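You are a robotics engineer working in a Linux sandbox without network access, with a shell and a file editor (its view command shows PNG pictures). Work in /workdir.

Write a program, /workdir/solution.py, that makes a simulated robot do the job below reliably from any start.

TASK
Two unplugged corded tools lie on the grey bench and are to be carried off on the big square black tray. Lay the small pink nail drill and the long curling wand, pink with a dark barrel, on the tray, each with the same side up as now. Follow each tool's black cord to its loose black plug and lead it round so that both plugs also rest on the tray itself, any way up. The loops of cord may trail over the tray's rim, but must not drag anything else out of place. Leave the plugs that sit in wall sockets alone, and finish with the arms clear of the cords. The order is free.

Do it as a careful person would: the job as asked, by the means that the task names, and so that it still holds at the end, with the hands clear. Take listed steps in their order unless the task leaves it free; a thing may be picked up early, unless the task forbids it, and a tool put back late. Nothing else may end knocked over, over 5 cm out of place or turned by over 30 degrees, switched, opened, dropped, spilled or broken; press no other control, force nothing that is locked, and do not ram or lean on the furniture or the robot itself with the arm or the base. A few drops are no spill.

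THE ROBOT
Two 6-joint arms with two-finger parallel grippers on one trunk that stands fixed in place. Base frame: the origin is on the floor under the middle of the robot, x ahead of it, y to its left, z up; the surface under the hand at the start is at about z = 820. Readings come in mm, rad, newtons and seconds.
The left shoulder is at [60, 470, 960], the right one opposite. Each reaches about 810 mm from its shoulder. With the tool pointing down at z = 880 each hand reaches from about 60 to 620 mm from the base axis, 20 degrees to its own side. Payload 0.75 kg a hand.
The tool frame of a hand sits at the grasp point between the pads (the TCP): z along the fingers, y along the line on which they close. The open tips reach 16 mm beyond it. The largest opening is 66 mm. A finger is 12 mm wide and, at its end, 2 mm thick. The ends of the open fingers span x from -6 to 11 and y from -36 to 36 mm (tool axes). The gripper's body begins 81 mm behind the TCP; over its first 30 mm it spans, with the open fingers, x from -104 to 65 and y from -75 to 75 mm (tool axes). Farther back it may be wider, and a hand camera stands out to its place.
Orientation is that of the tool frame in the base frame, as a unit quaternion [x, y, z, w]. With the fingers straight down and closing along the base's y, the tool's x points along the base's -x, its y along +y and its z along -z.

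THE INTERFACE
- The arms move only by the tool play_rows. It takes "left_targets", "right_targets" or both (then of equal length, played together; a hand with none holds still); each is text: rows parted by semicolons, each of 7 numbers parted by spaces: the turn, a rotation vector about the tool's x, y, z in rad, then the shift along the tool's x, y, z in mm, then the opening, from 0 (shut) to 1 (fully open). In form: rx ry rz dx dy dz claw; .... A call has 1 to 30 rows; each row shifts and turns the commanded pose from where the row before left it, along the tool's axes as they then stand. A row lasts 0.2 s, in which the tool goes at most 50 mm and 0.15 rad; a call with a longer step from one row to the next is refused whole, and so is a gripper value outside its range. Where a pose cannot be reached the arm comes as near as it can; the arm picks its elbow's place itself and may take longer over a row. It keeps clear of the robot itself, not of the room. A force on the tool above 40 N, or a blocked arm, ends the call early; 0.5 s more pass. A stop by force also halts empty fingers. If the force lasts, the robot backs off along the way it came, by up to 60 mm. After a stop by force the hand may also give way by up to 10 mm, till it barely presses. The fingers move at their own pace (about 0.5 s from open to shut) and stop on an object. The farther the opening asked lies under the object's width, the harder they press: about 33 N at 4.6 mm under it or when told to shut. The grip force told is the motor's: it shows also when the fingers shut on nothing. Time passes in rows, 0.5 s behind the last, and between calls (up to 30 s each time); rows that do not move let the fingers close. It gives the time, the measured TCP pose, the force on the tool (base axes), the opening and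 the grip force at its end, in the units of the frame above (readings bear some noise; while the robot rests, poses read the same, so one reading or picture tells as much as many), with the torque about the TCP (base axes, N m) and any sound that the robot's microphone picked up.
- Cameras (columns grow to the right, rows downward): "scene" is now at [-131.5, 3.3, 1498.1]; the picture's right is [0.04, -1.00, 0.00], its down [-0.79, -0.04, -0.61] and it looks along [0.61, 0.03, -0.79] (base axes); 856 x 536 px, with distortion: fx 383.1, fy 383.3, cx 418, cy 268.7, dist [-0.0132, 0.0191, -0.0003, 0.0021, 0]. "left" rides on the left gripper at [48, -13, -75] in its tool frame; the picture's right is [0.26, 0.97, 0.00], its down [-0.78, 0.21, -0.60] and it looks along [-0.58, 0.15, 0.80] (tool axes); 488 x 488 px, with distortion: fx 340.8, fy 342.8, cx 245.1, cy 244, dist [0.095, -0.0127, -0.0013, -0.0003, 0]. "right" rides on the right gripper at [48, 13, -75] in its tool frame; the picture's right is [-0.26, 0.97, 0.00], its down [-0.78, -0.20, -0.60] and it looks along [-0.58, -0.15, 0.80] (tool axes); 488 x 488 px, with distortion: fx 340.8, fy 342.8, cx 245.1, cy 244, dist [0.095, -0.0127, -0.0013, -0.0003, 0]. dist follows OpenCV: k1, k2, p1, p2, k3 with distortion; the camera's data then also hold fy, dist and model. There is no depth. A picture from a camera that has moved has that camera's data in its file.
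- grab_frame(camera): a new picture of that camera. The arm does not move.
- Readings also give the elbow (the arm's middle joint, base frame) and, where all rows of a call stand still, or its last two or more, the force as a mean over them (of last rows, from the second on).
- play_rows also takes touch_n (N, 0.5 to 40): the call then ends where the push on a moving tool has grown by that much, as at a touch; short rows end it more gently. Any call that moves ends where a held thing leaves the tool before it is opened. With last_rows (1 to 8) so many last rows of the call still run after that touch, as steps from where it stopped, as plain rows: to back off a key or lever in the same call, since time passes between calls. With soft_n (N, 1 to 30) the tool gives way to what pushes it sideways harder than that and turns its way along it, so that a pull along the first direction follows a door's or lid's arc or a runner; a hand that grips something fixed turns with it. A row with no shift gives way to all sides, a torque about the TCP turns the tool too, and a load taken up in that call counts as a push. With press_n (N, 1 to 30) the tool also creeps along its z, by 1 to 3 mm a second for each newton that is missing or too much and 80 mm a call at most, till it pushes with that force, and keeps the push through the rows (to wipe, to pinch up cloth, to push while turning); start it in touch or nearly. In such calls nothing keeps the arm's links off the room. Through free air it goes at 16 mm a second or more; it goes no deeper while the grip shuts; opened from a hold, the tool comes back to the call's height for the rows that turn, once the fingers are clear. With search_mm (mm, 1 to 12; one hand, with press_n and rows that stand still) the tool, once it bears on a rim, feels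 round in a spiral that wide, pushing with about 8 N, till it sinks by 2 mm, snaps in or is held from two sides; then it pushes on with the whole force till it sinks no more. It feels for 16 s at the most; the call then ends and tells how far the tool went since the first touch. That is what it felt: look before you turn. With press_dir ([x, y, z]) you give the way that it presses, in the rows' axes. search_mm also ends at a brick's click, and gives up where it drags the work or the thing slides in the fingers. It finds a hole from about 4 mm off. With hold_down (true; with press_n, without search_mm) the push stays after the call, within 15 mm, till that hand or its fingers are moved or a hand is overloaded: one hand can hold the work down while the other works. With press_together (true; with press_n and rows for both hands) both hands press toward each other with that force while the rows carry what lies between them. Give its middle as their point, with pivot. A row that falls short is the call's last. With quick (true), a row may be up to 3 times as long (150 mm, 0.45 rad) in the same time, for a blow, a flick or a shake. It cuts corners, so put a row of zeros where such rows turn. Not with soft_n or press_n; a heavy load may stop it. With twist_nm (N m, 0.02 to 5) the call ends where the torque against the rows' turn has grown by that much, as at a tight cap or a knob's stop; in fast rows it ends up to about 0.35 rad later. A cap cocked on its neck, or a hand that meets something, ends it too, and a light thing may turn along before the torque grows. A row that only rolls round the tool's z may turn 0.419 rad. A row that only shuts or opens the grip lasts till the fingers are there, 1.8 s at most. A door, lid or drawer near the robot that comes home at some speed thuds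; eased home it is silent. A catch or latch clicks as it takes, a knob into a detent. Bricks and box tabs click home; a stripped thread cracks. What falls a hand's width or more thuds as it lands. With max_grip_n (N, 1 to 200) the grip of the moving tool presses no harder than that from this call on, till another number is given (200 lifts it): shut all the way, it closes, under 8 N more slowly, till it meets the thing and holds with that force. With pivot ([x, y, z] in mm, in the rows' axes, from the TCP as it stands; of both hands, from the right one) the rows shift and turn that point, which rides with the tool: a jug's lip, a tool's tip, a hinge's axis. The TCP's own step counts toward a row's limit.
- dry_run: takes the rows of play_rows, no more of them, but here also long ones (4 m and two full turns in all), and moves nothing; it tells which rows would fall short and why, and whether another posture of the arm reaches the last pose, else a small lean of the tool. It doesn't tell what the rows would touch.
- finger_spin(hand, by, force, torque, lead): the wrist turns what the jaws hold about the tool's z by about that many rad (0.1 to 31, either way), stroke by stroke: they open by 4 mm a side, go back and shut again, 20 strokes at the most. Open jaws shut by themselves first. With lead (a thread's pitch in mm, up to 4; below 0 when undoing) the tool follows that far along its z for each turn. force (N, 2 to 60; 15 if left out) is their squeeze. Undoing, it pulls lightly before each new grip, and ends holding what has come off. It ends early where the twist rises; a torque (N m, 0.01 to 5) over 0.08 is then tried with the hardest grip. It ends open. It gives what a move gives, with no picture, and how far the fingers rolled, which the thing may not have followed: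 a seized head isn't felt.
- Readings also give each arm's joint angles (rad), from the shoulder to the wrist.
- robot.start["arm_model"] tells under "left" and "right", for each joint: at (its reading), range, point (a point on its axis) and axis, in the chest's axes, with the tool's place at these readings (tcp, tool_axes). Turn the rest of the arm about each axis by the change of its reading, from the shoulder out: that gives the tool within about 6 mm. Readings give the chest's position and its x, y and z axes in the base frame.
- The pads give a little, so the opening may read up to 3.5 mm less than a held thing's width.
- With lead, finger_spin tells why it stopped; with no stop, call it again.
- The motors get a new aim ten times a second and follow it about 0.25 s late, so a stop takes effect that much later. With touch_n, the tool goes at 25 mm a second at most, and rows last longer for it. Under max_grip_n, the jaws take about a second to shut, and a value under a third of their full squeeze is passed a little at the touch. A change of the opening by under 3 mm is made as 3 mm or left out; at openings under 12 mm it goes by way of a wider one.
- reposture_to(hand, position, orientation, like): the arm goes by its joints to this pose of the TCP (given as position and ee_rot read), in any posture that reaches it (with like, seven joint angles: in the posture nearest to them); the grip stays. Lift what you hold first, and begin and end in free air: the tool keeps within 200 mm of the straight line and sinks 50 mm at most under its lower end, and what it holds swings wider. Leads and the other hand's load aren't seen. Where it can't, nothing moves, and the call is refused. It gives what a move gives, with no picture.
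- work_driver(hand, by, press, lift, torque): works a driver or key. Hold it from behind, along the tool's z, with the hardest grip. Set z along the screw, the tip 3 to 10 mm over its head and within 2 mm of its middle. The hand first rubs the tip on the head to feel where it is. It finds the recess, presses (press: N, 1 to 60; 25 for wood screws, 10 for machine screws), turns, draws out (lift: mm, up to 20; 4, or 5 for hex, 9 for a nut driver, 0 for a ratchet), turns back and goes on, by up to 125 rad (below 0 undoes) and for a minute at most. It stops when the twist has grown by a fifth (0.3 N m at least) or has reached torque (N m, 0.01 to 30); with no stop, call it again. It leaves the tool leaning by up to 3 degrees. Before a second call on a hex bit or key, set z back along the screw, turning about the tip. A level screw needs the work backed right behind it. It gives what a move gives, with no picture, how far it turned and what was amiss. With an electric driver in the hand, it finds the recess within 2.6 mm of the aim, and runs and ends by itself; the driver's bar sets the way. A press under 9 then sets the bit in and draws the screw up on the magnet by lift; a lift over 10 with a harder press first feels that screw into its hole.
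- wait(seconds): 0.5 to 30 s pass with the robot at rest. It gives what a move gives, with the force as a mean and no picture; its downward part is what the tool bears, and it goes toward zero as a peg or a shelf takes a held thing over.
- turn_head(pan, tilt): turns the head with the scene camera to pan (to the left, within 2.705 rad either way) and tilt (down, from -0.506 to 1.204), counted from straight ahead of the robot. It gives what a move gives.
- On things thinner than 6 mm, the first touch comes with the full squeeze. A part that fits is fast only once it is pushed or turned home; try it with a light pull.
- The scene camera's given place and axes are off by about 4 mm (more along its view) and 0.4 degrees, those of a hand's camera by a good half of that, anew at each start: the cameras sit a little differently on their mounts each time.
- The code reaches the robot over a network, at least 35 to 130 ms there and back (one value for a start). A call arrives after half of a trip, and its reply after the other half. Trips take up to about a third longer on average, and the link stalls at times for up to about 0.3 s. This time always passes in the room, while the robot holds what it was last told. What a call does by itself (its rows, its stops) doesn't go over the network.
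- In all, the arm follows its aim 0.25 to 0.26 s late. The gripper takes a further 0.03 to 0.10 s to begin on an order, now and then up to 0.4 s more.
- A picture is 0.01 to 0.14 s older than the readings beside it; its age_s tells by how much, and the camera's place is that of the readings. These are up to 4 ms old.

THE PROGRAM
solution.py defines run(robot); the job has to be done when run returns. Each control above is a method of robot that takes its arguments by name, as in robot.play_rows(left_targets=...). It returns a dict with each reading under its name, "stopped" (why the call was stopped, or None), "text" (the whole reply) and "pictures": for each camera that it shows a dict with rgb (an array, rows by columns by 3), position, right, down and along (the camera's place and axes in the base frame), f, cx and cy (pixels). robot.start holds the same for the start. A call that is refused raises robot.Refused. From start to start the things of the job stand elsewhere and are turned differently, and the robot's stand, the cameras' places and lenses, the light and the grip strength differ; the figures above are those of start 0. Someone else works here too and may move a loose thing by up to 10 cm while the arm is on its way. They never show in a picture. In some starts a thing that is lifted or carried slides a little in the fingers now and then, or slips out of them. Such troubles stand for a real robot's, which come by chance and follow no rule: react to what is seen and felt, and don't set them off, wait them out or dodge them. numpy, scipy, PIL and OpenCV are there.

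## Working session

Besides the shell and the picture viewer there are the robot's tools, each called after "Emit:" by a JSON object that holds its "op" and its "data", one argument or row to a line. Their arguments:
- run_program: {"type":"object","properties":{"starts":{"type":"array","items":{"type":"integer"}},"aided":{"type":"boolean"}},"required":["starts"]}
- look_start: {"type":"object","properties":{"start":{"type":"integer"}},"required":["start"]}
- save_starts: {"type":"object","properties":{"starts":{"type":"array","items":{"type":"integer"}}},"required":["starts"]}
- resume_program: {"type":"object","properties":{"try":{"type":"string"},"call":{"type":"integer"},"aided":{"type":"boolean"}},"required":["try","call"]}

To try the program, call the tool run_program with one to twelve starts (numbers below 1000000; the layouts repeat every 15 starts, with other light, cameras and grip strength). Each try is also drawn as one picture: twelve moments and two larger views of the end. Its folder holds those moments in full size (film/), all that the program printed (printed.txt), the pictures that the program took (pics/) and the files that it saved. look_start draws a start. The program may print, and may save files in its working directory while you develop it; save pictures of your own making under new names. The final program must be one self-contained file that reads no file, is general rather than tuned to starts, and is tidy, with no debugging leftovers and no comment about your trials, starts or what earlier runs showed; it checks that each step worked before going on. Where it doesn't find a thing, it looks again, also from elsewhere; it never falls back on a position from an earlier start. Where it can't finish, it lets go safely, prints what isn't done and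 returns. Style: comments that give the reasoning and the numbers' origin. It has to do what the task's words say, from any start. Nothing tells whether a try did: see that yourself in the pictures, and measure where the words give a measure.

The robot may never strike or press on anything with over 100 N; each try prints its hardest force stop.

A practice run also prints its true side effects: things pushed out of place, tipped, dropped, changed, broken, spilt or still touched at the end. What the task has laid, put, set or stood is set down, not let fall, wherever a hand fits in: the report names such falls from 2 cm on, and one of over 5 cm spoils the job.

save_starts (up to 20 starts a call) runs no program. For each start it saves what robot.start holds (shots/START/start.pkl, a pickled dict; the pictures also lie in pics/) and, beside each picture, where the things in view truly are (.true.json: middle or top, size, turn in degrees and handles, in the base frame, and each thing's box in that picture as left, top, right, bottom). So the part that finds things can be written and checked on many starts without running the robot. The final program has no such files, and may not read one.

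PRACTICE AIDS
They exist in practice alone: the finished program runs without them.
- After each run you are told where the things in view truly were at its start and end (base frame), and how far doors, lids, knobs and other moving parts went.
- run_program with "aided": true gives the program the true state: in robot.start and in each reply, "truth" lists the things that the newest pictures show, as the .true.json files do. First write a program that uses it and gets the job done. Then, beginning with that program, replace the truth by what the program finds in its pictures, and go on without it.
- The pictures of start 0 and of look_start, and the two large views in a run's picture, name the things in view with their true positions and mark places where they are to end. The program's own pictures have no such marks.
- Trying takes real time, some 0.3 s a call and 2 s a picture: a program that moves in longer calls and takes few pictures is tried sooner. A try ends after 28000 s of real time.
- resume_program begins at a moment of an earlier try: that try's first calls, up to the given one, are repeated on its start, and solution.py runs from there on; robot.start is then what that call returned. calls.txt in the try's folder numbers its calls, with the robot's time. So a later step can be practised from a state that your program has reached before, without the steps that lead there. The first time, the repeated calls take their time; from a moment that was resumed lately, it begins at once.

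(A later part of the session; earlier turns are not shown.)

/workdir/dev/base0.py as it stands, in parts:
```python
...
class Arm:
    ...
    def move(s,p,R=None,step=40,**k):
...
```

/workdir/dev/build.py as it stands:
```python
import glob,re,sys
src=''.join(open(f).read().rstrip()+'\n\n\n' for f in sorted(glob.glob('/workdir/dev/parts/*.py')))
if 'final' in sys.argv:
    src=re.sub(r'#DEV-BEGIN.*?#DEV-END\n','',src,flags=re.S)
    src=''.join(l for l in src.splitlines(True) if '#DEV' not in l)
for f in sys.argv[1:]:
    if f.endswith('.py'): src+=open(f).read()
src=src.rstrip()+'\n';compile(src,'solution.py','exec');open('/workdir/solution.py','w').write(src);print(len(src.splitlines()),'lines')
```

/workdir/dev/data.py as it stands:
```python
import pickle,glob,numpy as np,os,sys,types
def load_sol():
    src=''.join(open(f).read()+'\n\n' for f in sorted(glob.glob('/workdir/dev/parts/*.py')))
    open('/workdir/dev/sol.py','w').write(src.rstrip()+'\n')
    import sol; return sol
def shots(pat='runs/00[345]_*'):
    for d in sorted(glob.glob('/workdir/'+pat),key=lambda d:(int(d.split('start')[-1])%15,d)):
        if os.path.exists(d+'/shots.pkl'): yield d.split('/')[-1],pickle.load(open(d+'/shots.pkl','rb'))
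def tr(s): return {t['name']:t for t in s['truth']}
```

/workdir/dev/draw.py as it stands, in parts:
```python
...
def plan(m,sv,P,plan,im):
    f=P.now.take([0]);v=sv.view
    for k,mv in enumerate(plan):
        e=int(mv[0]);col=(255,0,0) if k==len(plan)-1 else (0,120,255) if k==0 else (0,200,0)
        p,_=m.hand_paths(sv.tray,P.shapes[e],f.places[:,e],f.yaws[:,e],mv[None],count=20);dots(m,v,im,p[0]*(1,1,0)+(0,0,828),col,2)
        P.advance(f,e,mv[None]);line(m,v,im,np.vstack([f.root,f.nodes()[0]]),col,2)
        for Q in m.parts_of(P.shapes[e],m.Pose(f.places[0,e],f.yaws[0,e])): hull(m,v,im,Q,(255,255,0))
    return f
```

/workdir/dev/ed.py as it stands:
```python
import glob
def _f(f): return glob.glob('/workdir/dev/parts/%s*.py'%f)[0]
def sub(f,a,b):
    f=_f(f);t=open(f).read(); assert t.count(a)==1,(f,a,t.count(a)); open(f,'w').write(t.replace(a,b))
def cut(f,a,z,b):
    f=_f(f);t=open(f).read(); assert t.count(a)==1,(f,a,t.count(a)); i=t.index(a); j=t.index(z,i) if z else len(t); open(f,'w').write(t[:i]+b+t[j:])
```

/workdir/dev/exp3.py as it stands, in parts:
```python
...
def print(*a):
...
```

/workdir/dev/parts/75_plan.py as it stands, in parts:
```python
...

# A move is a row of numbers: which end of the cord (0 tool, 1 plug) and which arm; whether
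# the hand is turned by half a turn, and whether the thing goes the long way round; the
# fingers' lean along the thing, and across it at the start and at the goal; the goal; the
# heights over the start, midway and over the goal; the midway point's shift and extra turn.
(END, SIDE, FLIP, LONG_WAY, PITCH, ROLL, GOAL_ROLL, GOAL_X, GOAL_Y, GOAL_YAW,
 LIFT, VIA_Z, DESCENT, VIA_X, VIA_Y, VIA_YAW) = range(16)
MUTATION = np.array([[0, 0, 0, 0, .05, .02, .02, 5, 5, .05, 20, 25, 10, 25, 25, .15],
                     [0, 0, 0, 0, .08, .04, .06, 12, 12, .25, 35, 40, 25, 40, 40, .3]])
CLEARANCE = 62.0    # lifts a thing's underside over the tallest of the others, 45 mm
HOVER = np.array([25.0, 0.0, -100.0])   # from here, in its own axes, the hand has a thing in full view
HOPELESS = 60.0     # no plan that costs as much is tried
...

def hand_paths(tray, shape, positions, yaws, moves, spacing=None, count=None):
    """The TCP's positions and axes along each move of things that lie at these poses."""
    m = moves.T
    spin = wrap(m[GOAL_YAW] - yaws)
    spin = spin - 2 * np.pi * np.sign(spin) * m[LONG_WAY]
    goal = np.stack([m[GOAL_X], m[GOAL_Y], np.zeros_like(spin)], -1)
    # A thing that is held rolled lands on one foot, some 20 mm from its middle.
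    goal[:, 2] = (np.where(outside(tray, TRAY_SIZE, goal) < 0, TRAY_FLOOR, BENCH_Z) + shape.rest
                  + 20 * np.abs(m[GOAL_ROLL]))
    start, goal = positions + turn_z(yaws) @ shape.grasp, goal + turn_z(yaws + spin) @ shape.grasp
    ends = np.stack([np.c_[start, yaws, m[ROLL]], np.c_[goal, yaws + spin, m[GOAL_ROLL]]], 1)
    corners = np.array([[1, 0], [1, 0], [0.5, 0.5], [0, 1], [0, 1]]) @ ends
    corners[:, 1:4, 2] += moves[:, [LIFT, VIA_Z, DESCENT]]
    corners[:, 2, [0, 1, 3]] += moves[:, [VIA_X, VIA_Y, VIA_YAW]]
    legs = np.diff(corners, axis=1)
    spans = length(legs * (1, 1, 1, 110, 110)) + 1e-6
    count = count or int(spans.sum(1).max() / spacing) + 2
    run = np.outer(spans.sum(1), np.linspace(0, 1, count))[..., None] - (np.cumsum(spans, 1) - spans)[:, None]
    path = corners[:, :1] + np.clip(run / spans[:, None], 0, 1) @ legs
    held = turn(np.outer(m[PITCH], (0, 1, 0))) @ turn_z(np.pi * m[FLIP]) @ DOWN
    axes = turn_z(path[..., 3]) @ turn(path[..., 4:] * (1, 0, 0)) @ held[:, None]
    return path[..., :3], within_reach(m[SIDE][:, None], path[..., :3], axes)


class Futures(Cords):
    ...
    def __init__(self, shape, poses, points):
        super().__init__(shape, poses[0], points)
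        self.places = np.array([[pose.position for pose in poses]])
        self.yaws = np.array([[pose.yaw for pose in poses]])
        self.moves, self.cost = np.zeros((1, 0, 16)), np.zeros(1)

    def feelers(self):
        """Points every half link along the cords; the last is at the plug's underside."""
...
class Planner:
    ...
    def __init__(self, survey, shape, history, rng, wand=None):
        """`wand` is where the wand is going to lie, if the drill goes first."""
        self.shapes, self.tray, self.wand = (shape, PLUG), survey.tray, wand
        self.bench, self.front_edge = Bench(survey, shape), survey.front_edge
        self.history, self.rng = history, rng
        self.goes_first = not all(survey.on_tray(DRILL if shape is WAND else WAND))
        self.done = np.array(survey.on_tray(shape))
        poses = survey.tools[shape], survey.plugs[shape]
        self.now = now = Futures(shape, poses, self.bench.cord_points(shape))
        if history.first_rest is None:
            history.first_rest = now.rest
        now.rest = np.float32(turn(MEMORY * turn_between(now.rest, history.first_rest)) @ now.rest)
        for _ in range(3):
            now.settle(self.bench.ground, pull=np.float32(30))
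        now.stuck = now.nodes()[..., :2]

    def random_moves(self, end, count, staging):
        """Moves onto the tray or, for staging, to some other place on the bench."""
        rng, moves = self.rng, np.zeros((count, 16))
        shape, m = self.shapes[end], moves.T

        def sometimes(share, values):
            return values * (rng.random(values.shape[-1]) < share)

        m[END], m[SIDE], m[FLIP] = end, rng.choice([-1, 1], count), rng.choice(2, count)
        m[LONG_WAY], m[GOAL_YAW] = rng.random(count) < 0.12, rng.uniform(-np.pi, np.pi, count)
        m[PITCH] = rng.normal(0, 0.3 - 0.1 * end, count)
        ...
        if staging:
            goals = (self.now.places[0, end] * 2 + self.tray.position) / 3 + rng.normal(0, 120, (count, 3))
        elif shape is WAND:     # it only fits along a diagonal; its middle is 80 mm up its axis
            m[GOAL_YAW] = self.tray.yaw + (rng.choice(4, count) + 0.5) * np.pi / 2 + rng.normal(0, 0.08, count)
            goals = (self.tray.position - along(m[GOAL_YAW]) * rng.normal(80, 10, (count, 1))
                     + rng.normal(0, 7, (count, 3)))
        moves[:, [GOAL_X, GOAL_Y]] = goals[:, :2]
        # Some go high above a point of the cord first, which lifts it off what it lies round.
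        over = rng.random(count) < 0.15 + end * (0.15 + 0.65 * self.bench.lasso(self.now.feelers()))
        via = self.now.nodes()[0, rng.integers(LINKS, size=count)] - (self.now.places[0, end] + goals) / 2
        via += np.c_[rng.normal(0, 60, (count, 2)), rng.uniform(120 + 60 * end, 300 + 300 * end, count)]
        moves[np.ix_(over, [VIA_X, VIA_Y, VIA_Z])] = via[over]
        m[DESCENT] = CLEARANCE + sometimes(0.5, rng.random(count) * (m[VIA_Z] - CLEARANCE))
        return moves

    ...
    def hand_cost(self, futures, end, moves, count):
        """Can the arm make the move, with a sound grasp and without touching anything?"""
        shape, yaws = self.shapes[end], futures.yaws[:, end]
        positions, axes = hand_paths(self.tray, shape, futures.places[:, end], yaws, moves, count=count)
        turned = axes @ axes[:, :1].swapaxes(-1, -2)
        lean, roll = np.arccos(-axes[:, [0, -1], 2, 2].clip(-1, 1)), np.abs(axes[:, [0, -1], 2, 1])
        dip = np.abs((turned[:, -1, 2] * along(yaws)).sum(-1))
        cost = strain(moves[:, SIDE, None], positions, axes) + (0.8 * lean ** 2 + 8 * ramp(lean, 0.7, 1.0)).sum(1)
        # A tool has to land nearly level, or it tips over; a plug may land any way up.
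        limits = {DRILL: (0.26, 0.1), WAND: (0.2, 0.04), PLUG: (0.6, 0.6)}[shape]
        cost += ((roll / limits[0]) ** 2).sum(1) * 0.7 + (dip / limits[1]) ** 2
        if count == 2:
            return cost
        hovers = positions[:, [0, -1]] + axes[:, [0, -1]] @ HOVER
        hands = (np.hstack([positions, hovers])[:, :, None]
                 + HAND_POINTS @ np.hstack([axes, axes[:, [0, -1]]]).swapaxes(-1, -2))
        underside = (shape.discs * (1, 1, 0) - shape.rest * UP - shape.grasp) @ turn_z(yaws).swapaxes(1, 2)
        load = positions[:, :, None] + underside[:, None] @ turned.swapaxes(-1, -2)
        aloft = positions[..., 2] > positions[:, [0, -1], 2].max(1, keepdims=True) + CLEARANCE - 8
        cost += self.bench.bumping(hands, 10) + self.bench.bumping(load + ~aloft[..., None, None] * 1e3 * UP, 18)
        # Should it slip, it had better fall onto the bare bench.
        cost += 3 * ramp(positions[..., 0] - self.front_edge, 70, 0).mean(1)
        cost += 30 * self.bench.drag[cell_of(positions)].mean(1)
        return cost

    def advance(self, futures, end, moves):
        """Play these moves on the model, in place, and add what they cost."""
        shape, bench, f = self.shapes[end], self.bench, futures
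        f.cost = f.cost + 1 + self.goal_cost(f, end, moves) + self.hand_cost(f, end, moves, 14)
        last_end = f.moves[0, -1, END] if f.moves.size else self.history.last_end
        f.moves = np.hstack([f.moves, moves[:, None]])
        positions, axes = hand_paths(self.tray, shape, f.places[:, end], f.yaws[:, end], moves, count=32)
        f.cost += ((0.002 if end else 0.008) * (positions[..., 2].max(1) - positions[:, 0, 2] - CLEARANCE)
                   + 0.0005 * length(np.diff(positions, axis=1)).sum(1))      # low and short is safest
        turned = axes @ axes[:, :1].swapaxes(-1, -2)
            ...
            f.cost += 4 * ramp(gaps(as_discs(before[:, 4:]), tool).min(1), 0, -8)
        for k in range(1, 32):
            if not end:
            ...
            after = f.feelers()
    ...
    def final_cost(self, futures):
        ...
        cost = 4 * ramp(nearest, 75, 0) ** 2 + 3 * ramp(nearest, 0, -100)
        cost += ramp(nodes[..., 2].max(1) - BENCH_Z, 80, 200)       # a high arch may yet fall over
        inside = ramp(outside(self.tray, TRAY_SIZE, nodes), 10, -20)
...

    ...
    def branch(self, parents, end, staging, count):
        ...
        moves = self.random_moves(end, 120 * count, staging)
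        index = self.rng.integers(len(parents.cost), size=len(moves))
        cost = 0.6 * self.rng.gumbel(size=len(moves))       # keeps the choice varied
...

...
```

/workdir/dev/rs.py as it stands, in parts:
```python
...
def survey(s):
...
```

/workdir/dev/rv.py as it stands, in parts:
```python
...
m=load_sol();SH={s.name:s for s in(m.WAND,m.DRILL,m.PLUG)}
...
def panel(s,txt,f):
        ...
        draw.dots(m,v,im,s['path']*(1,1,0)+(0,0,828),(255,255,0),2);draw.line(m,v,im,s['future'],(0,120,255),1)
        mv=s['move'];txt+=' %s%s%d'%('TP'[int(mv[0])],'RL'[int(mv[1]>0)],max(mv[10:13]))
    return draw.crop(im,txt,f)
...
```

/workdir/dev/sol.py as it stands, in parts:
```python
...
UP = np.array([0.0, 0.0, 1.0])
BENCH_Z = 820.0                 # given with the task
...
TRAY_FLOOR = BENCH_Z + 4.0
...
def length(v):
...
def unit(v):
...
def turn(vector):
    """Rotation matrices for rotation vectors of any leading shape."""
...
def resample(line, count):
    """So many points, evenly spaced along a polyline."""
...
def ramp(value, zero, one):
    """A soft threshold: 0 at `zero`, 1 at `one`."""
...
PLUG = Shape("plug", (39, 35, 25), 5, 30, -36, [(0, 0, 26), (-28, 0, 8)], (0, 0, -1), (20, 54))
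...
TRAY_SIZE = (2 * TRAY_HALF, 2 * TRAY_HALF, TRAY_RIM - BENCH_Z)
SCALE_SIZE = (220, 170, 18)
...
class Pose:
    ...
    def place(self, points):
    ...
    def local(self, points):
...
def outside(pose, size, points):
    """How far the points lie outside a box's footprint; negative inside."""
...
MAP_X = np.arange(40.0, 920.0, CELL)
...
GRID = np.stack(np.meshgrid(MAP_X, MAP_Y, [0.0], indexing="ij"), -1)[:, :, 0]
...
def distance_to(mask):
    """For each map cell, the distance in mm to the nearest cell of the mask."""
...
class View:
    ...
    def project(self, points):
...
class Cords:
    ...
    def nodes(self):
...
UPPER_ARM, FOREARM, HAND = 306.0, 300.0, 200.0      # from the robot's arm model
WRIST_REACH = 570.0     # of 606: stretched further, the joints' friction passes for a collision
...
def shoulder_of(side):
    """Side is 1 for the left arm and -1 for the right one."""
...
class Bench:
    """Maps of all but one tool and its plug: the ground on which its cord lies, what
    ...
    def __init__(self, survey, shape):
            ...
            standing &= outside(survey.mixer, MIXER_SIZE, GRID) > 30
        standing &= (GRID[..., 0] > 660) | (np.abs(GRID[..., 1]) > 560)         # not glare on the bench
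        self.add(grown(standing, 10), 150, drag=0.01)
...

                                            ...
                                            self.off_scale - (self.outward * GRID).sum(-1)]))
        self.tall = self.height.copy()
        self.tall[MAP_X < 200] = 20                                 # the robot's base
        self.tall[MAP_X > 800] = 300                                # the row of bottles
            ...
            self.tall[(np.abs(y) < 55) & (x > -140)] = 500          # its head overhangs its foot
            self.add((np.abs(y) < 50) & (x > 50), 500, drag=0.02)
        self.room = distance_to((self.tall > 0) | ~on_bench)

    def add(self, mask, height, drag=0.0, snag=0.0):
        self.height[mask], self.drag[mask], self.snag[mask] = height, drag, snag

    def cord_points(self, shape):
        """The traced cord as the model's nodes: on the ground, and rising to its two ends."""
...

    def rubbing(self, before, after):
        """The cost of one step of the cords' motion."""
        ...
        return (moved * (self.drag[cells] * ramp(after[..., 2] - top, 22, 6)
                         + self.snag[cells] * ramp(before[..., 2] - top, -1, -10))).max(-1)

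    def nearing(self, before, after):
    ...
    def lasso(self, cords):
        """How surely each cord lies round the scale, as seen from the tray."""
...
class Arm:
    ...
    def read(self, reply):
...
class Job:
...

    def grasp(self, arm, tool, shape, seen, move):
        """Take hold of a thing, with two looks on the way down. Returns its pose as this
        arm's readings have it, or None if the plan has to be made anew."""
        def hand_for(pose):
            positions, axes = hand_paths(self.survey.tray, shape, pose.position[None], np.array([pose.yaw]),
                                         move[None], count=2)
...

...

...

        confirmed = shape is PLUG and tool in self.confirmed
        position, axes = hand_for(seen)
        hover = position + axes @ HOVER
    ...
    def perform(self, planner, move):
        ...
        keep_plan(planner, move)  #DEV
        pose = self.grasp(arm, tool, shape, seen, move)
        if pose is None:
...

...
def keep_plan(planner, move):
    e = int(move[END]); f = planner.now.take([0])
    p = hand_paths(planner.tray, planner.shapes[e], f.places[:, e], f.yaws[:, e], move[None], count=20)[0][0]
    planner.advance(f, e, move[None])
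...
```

View /workdir/view/b.png

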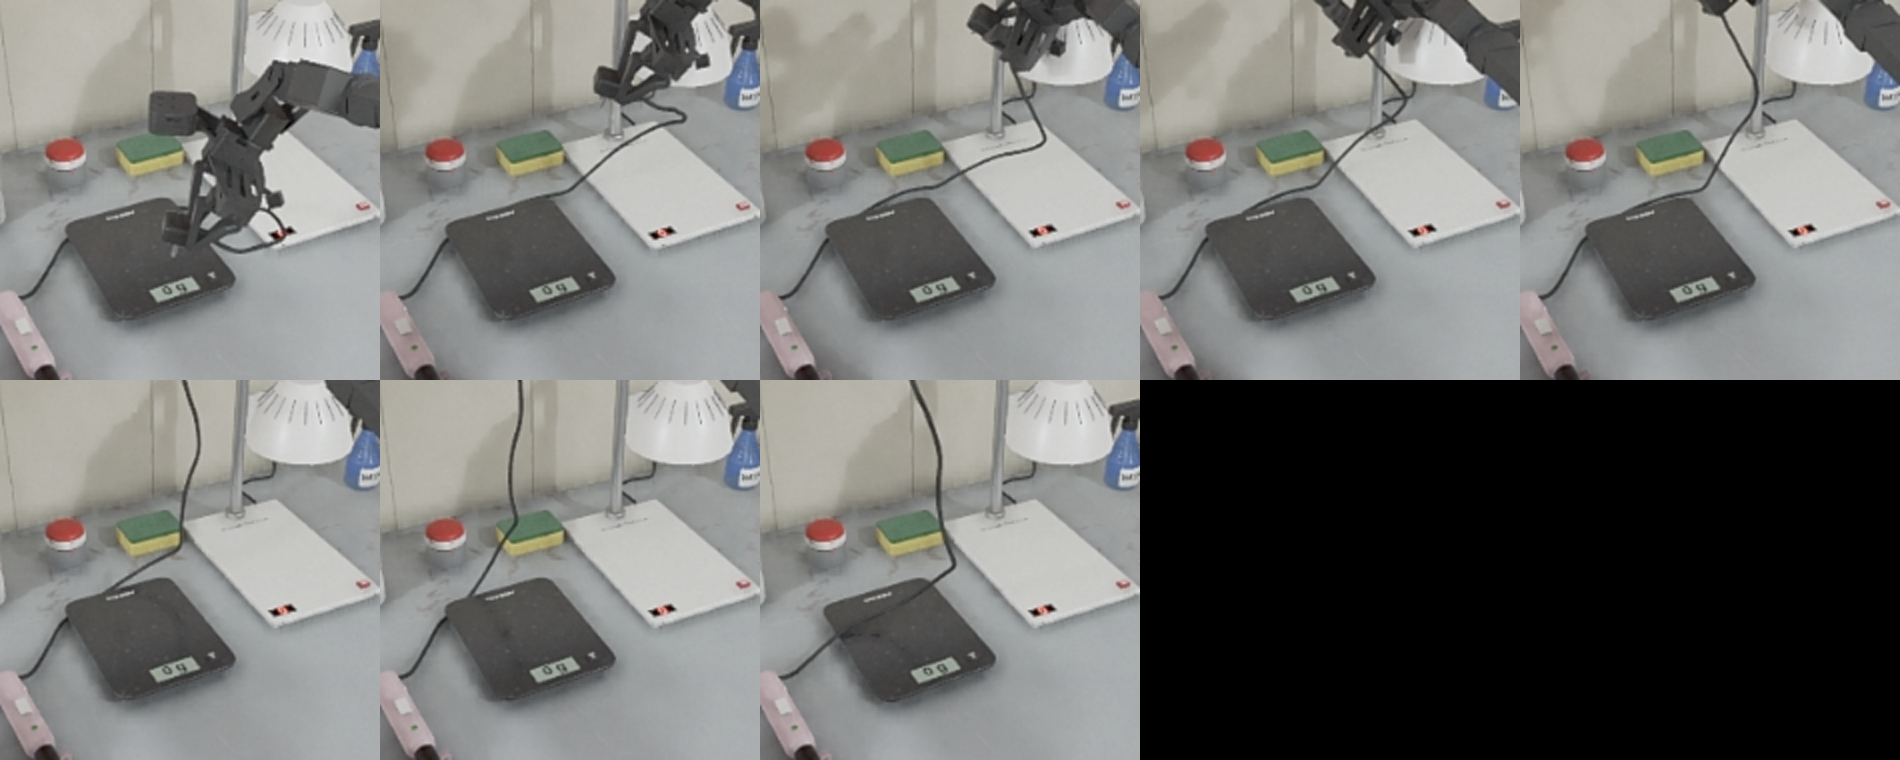

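```bash
cd /workdir/dev && python - <<'E'
from data import *
seen={}
for d,S in list(shots('runs/01[01]_start33'))+list(shots('runs/00*_start3'))+list(shots('runs/00*_start18')):
    for s in S:
        for t in s['truth'] or []:
            if t['name'] not in seen and t.get('foot_top_z',[0,0])[1]>870: seen[t['name']]=1;print(t['name'],t['centre'],t.get('size'),t.get('foot_top_z'))
E
grep right ../runs/011_start33/log.txt | cut -c10-150 | sed 's/F.*q//' 
```

```text
curling wand plug [489.0, -39.0, 902.0] [36.0, 40.0, 43.0] [875.0, 929.0]
red tint bottle [830.0, -35.0, 905.0] [68.0, 68.0, 170.0] [820.0, 990.0]
developer bottle [830.0, -195.0, 905.0] [68.0, 68.0, 170.0] [820.0, 990.0]
curling wand [428.0, 33.0, 900.0] [60.0, 300.0, 42.0] [851.0, 949.0]
nail drill [388.0, 86.0, 889.0] [147.0, 40.0, 28.0] [874.0, 903.0]
colour mixer [770.0, 205.0, 921.0] [170.0, 270.0, 202.0] [820.0, 1022.0]
nail drill plug [356.0, 137.0, 895.0] [36.0, 40.0, 43.0] [870.0, 920.0]
processing lamp [730.0, -635.0, 976.0] [190.0, 300.0, 312.0] [820.0, 1132.0]
argan oil bottle [893.0, -683.0, 1395.0] [42.0, 42.0, 130.0] [1330.0, 1460.0]
conditioner bottle [893.0, -447.0, 1425.0] [56.0, 56.0, 190.0] [1330.0, 1520.0]
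silver shampoo bottle [921.0, -366.0, 1430.0] [52.0, 52.0, 200.0] [1330.0, 1530.0]
hair colour box [900.0, -157.0, 1346.0] [36.0, 150.0, 32.0] [1330.0, 1362.0]
 56.60 [ 480. -360. 1000.] [ -1.1  -0.5 -17.5]  [ 0.1   0.15  0.    1.7   0.37  1.13 -1.21] 
 59.40 [ 600. -480. 1080.] [-1.3 -0.4 -3.3]  [-0.17  0.49  0.    0.89  0.41  1.52 -1.29] 
 62.50 [ 740. -540. 1080.] [-0.1  7.   3. ]  [-0.2   0.63  0.    0.87  0.55  0.74 -1.45] 
 65.30 [ 760. -480. 1150.] [  7.3  -3.8 -31.8]  [-0.1   0.63  0.    0.88  0.62  0.49 -1.41] 
 68.10 [ 735. -440. 1230.] [ 13.   -3.5 -35.1]  [-0.04  0.53  0.    0.88  0.63  0.47 -1.33] 
 71.20 [ 700. -400. 1320.] [ 14.4  -2.3 -27.3]  [ 0.03  0.41  0.    0.89  0.73  0.37 -1.32] 
 74.00 [ 650. -350. 1390.] [ 17.3  -0.6 -27.1]  [ 0.12  0.3   0.    0.89  0.73  0.35 -1.22] 
 76.90 [ 560. -300. 1390.] [ 15.9  -0.1 -20.1]  [ 0.19  0.13  0.    0.9   0.5   0.8  -0.89] 
```

```bash
cd /workdir/dev && python - <<'E'
from rs import *
S=pickle.load(open('/workdir/runs/010_start33/shots.pkl','rb'));sv=survey(S[0]);b=m.Bench(sv,m.WAND);v=sv.view
im=(255*(S[0]['pic']['rgb']/255)**.7).astype('u1');im=cv2.resize(im,None,fx=2,fy=2,interpolation=cv2.INTER_CUBIC)
for lo,col in((100,(0,0,255)),(250,(255,0,0))):
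    M=b.tall>lo;E=M&~m.ndimage.binary_erosion(M)
    for p in v.project(m.GRID[E]+820*m.UP)*2: cv2.circle(im,tuple(map(int,p)),1,col,-1)
for z in range(820,1400,50):
  for xy in((700,-560),(712,205)): cv2.circle(im,tuple(map(int,2*v.project(np.r_[xy,z]))),3,(0,200,0),-1)
cv2.imwrite('../view/a.png',im[:760,200:1600,::-1]);print(sv.mixer.position,sv.mixer.yaw)
E
```

```text
[778.5 213.5 820. ] 0.01
```

View /workdir/view/a.png

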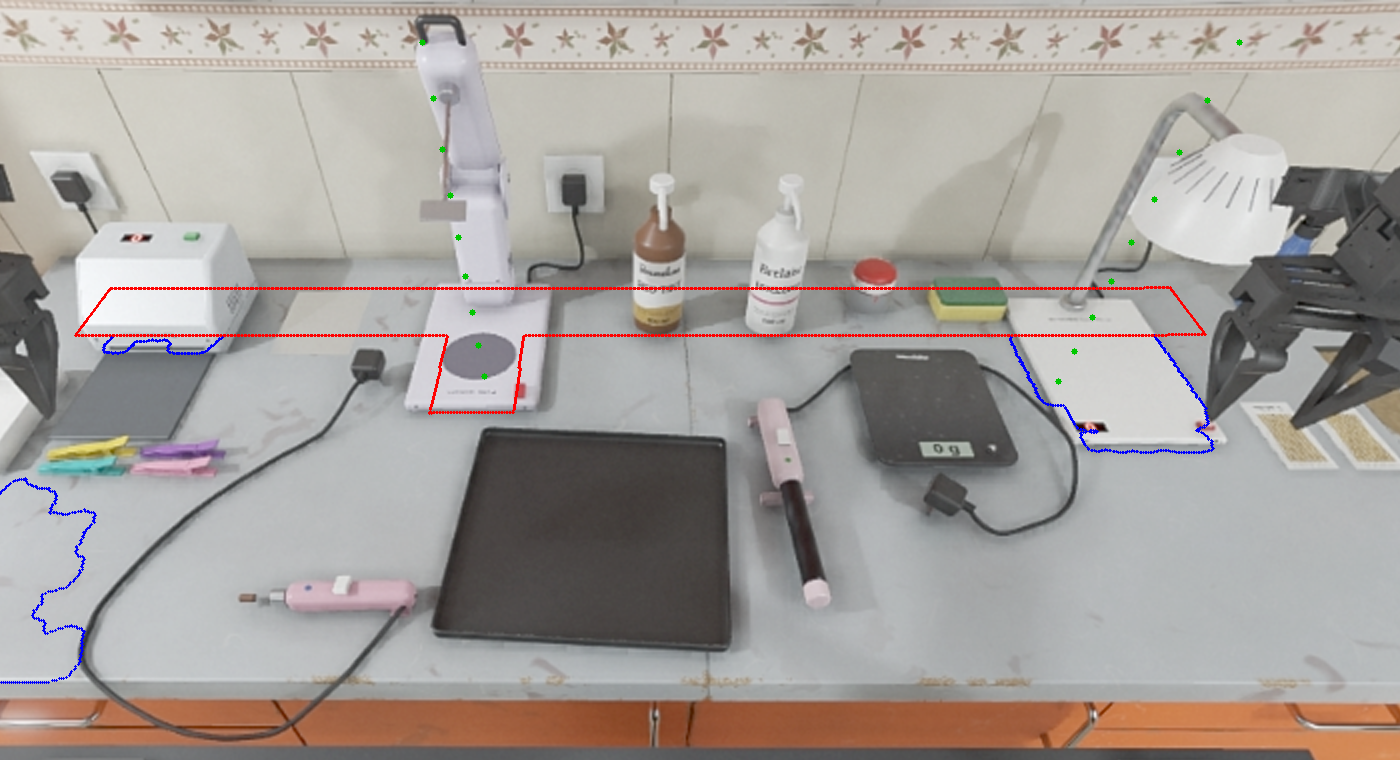

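```bash
cd /workdir/dev && cat > e1.py <<'E'
from ed import *
cut('75','''# A move is a row of numbers''','''CLEARANCE =''','''# A move is a row of numbers: which end of the cord (0 tool, 1 plug) and which arm; whether
# the hand is turned by half a turn, whether the thing turns the long way round, and whether
# it is first led round the scale; the fingers' lean along the thing, and across it at the
# start and at the goal; the goal; the heights over the start, midway and over the goal; the
# midway point's shift and extra turn.
(END, SIDE, FLIP, LONG_WAY, LED_ROUND, PITCH, ROLL, GOAL_ROLL, GOAL_X, GOAL_Y, GOAL_YAW,
 LIFT, VIA_Z, DESCENT, VIA_X, VIA_Y, VIA_YAW) = range(17)
MUTATION = np.array([[0, 0, 0, 0, 0, .05, .02, .02, 5, 5, .05, 20, 25, 10, 25, 25, .15],
                     [0, 0, 0, 0, 0, .08, .04, .06, 12, 12, .25, 35, 40, 25, 40, 40, .3]])
''')
sub('75','def hand_paths(tray, ','def hand_paths(bench, ')
sub('75','np.where(outside(tray, TRAY_SIZE, goal) < 0, TRAY_FLOOR, BENCH_Z) + shape.rest\n                  + 20','np.where(outside(bench.survey.tray, TRAY_SIZE, goal) < 0, TRAY_FLOOR, BENCH_Z)\n                  + shape.rest + 20')
sub('75','''    legs = np.diff(corners, axis=1)
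''','''    if m[LED_ROUND].all():
        corners = corners[:, [0, 1] + [1] * len(bench.way_round) + [2, 3, 4]]
        corners[:, 2:-3, :3] = bench.way_round
    legs = np.diff(corners, axis=1)
''')
t=open('parts/75_plan.py').read().replace('hand_paths(self.tray,','hand_paths(self.bench,').replace('(1, 0, 16)','(1, 0, 17)').replace('(count, 16)','(count, 17)');open('parts/75_plan.py','w').write(t)
sub('75','''f.yaws[:, end], moves, count=32)''','''f.yaws[:, end], moves, count=steps)''')
sub('75','''        positions, axes = hand_paths(self.bench, shape, f.places''','''        steps = 56 if moves[0, LED_ROUND] else 28 + 8 * end
        positions, axes = hand_paths(bench, shape, f.places''')
sub('75','for k in range(1, 32):','for k in range(1, steps):')
sub('75','0.15 + end * (0.15 + 0.65 * self.bench.lasso(self.now.feelers()))','0.15 + 0.15 * end')
sub('75','''        index = self.rng.integers(len(parents.cost)''','''        moves[:, LED_ROUND] = end and parents is self.now and self.bench.lasso(parents.feelers())[0] > 0.3
        index = self.rng.integers(len(parents.cost)''')
sub('75','self.bench.cord_points(shape))','self.bench.cord)')
sub('70','''        self.room = distance_to((self.tall > 0) | ~on_bench)
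''','''        self.room = distance_to((self.tall > 0) | ~on_bench)
        self.cord = self.cord_points(shape)
        self.way_round = None if survey.scale is None else self.way_along_cord()
''')
sub('70','''    def rubbing(''','''    def way_along_cord(self):
        """Waypoints that lead the plug back along its cord, above the scale and ever higher.
        The height stays under the length passed, so the cord peels off the bench slack."""
        scale, heights = self.survey.scale, np.array([250.0, 330, 420, 505, 570, 580])
        passed = [250, 370, 460, 540, 620, 740]
        points = scale.local(resample(self.cord[::-1], 760)[passed])
        points = scale.place(np.clip(points, (-np.inf, -SCALE_SIZE[1] / 2, 0), (np.inf, SCALE_SIZE[1] / 2, 0)))
        shoulder = shoulder_of(np.sign(scale.position[1]))
        out = (points - shoulder) * (1, 1, 0)
        reach = np.sqrt((WRIST_REACH + HAND - 35) ** 2 - (BENCH_Z + heights - shoulder[2]) ** 2)
        return points - unit(out) * (length(out) - reach).clip(0)[:, None] + np.outer(heights, UP)

    def rubbing(''')
sub('70','''(np.abs(GRID[..., 1]) > 560)         # not glare on the bench''','''(np.abs(GRID[..., 1]) > 540) & (GRID[..., 0] > 480)    # not glare''')
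cut('70','''        self.tall = self.height.copy()''','''        self.tall[MAP_X < 200]''','''        self.tall = np.where(self.height > 100, 320, self.height)   # any of them may be the lamp
''')
sub('70','''            self.add((np.abs(y) < 50) & (x > 50), 500, drag=0.02)
''','''            self.add((np.abs(y) < 50) & (x > 50), 500, drag=0.02)
        self.overhung = ramp(distance_to(self.tall > 400), 50, 0)
''')
sub('70','''ramp(before[..., 2] - top, -1, -10))).max(-1)''','''ramp(before[..., 2] - top, -1, -10)
                         + 0.03 * self.overhung[cells] * ramp(after[..., 2] - BENCH_Z, 100, 170))).max(-1)''')
sub('75','cost += ramp(nodes[..., 2].max(1) - BENCH_Z, 80, 200)       #','cost += 3 * ramp(nodes[..., 2].max(1) - BENCH_Z, 80, 250)   #')
sub('90','def grasp(self, arm, tool, shape, seen, move):','def grasp(self, arm, planner, seen, move):')
sub('90','''        def hand_for(pose):
            positions, axes = hand_paths(self.survey.tray,''','''        tool, shape = planner.shapes[0], planner.shapes[int(move[END])]
        confirmed = shape is PLUG and tool in self.confirmed

        def hand_for(pose):
            positions, axes = hand_paths(planner.bench,''')
sub('90','''        confirmed = shape is PLUG and tool in self.confirmed
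        position, axes = hand_for(seen)''','''        position, axes = hand_for(seen)''')
sub('90','self.grasp(arm, tool, shape, seen, move)','self.grasp(arm, planner, seen, move)')
sub('90','hand_paths(self.survey.tray,','hand_paths(planner.bench,')
sub('99','hand_paths(planner.tray','hand_paths(planner.bench')
E
python e1.py && python build.py; sed -i 's/m.hand_paths(sv.tray/m.hand_paths(P.bench/' draw.py; sed -i 's/v\[10:13\]/v[-6:-3]/' t5.py rv.py; time N=1 WHY=1 python t5.py 3 14
```

```text
1838 lines
14
  16.8 PR412 TR62  [(17.8, [1, 0])] [(17.0, [1, 0])] [(16.8, [1, 0])] 274s
     15.1 miss [0. 0.] 0 hand:strain(moves[:, SIDE, None], posit=1.0; 0 adva:((0.002 if end else 0.008) * (posi=1.7; 0 adva:bench.rubbing(before, after)=4.5; 0 adva:bench.nearing(before, after)=0.8; 0 adva:0.2 * ramp(length(f.moments()[:, 1=1.4; 0 rele:(futures.energy() / 5e4) ** 2=0.6; 0 rest:rest=0.6; 1 hand:((roll / limits[0]) ** 2).sum(1) *=1.1
3
  13.3 PR131 TR66  [(16.7, [1, 0])] [(13.3, [1, 0])] [(13.3, [1, 0])] 288s
     12.0 miss [0. 0.] 0 hand:strain(moves[:, SIDE, None], posit=0.9; 0 adva:((0.002 if end else 0.008) * (posi=1.8; 0 adva:bench.nearing(before, after)=1.5; 0 adva:bench.rubbing(before, after)=2.4; 0 rest:rest=0.7; 1 hand:strain(moves[:, SIDE, None], posit=0.9
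real	4m56.240s
user	9m1.012s
sys	0m26.742s
```

View /workdir/view/a.png

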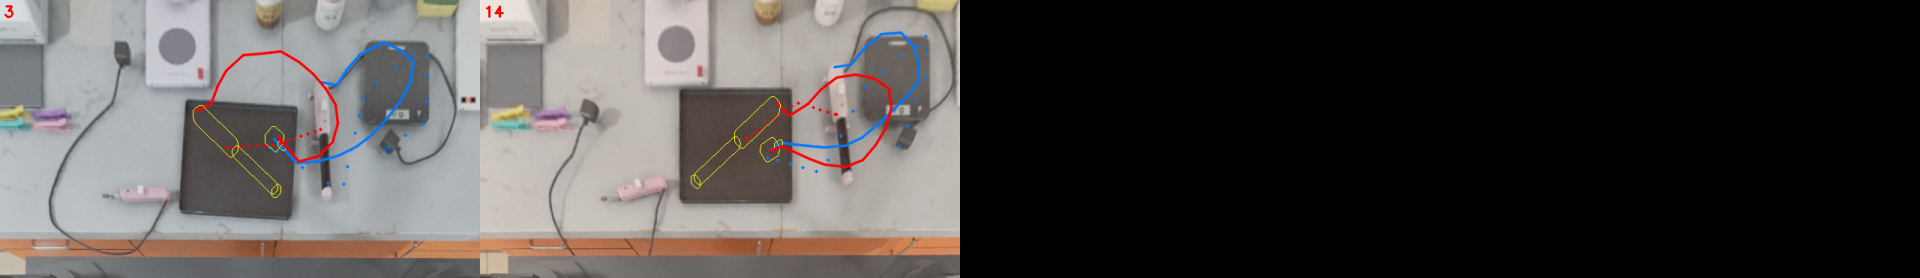

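```bash
cd /workdir/dev && ls && wc -l parts/*.py && cat build.py && cat ev.py
```

```text
base0.py
build.py
camerr.py
col.py
crop.py
data.py
draw.py
e1.py
ed.py
ev.py
exp2.py
exp3.py
fit.py
fit2.py
lay.py
mont.py
over.py
parts
pics.py
rs.py
rv.py
seq.py
sheet.py
sol.py
surveys.pkl
t1.py
t10.py
t11.py
t12.py
t13.py
t14.py
t2.py
t3.py
t4.py
t5.py
t6.py
t7.py
t8.py
t9.py
why.py
x1.py
xs.py
z.py
   98 parts/00_head.py
   67 parts/10_things.py
  134 parts/20_view.py
  100 parts/30_find.py
  160 parts/40_cords.py
  109 parts/50_survey.py
   80 parts/55_close.py
  144 parts/60_model.py
   50 parts/65_reach.py
  143 parts/70_bench.py
  367 parts/75_plan.py
   93 parts/80_arm.py
  237 parts/90_job.py
   30 parts/99_dev.py
 1812 total
import glob,re,sys
src=''.join(open(f).read().rstrip()+'\n\n\n' for f in sorted(glob.glob('/workdir/dev/parts/*.py')))
if 'final' in sys.argv:
    src=re.sub(r'#DEV-BEGIN.*?#DEV-END\n','',src,flags=re.S)
    src=''.join(l for l in src.splitlines(True) if '#DEV' not in l)
for f in sys.argv[1:]:
    if f.endswith('.py'): src+=open(f).read()
src=src.rstrip()+'\n';compile(src,'solution.py','exec');open('/workdir/solution.py','w').write(src);print(len(src.splitlines()),'lines')
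# truth-based summary of aided runs
from data import *
import re
def rot(a): a=np.radians(a);return np.array([[np.cos(a),-np.sin(a)],[np.sin(a),np.cos(a)]])
for pat in sys.argv[1:]:
  for d,S in shots('runs/'+pat):
    V=[s for s in S if s['tag']=='survey'];log=open('/workdir/runs/%s/log.txt'%d).read()
    out='%s moves %d nograsp %d stop %d |'%(d[9:],log.count('tray shift'),log.count('NO GRASP'),log.count('STOP'))
    if not V[0]['truth']: print(out);continue
    A,B=max([s['truth'] for s in S[:3]],key=len),V[-1]['truth'];T=tr(V[-1]);t=T['serving tray']
    for n,k in(('curling wand','W'),('nail drill','D'),('curling wand plug','wp'),('nail drill plug','dp')):
        if n not in T: out+=' %s ?'%k;continue
        x=T[n];c=(np.array(x['centre'][:2])-t['centre'][:2])@rot(t['yaw'])
        out+=' %s m%d z%d t%d f%d;'%(k,145-abs(c).max(),x['centre'][2],x.get('tilt',0),x['foot_top_z'][0])
    A=[x for s in S for x in s['truth']];mx=[x for x in A if x['name']=='colour mixer switch'][0]['centre'];o=np.round((np.array(mx[:2])-(604,43))/50)*50
    home={'sectioning clip':[(480,445,-93),(508,445,-91),(480,555,-92),(508,555,-85)],'colour scale':[(590,-475,-90)]};t0=tr(V[0])['serving tray'];home['serving tray']=[(*(t0['centre'][:2]-o),t0['yaw'])]
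    for y in B:
        if y['name'] in home:
            x=min(home[y['name']],key=lambda x:np.linalg.norm(x[:2]+o-y['centre'][:2]))
            dd=np.linalg.norm(x[:2]+o-y['centre'][:2]);da=(y['yaw']-x[2]+180)%360-180
            if dd>8 or abs(da)>5 or y.get('tilt',0)>10: out+=' [%s %dmm %d° t%d]'%(y['name'].split()[1],dd,da,y.get('tilt',0))
    print(out)
```

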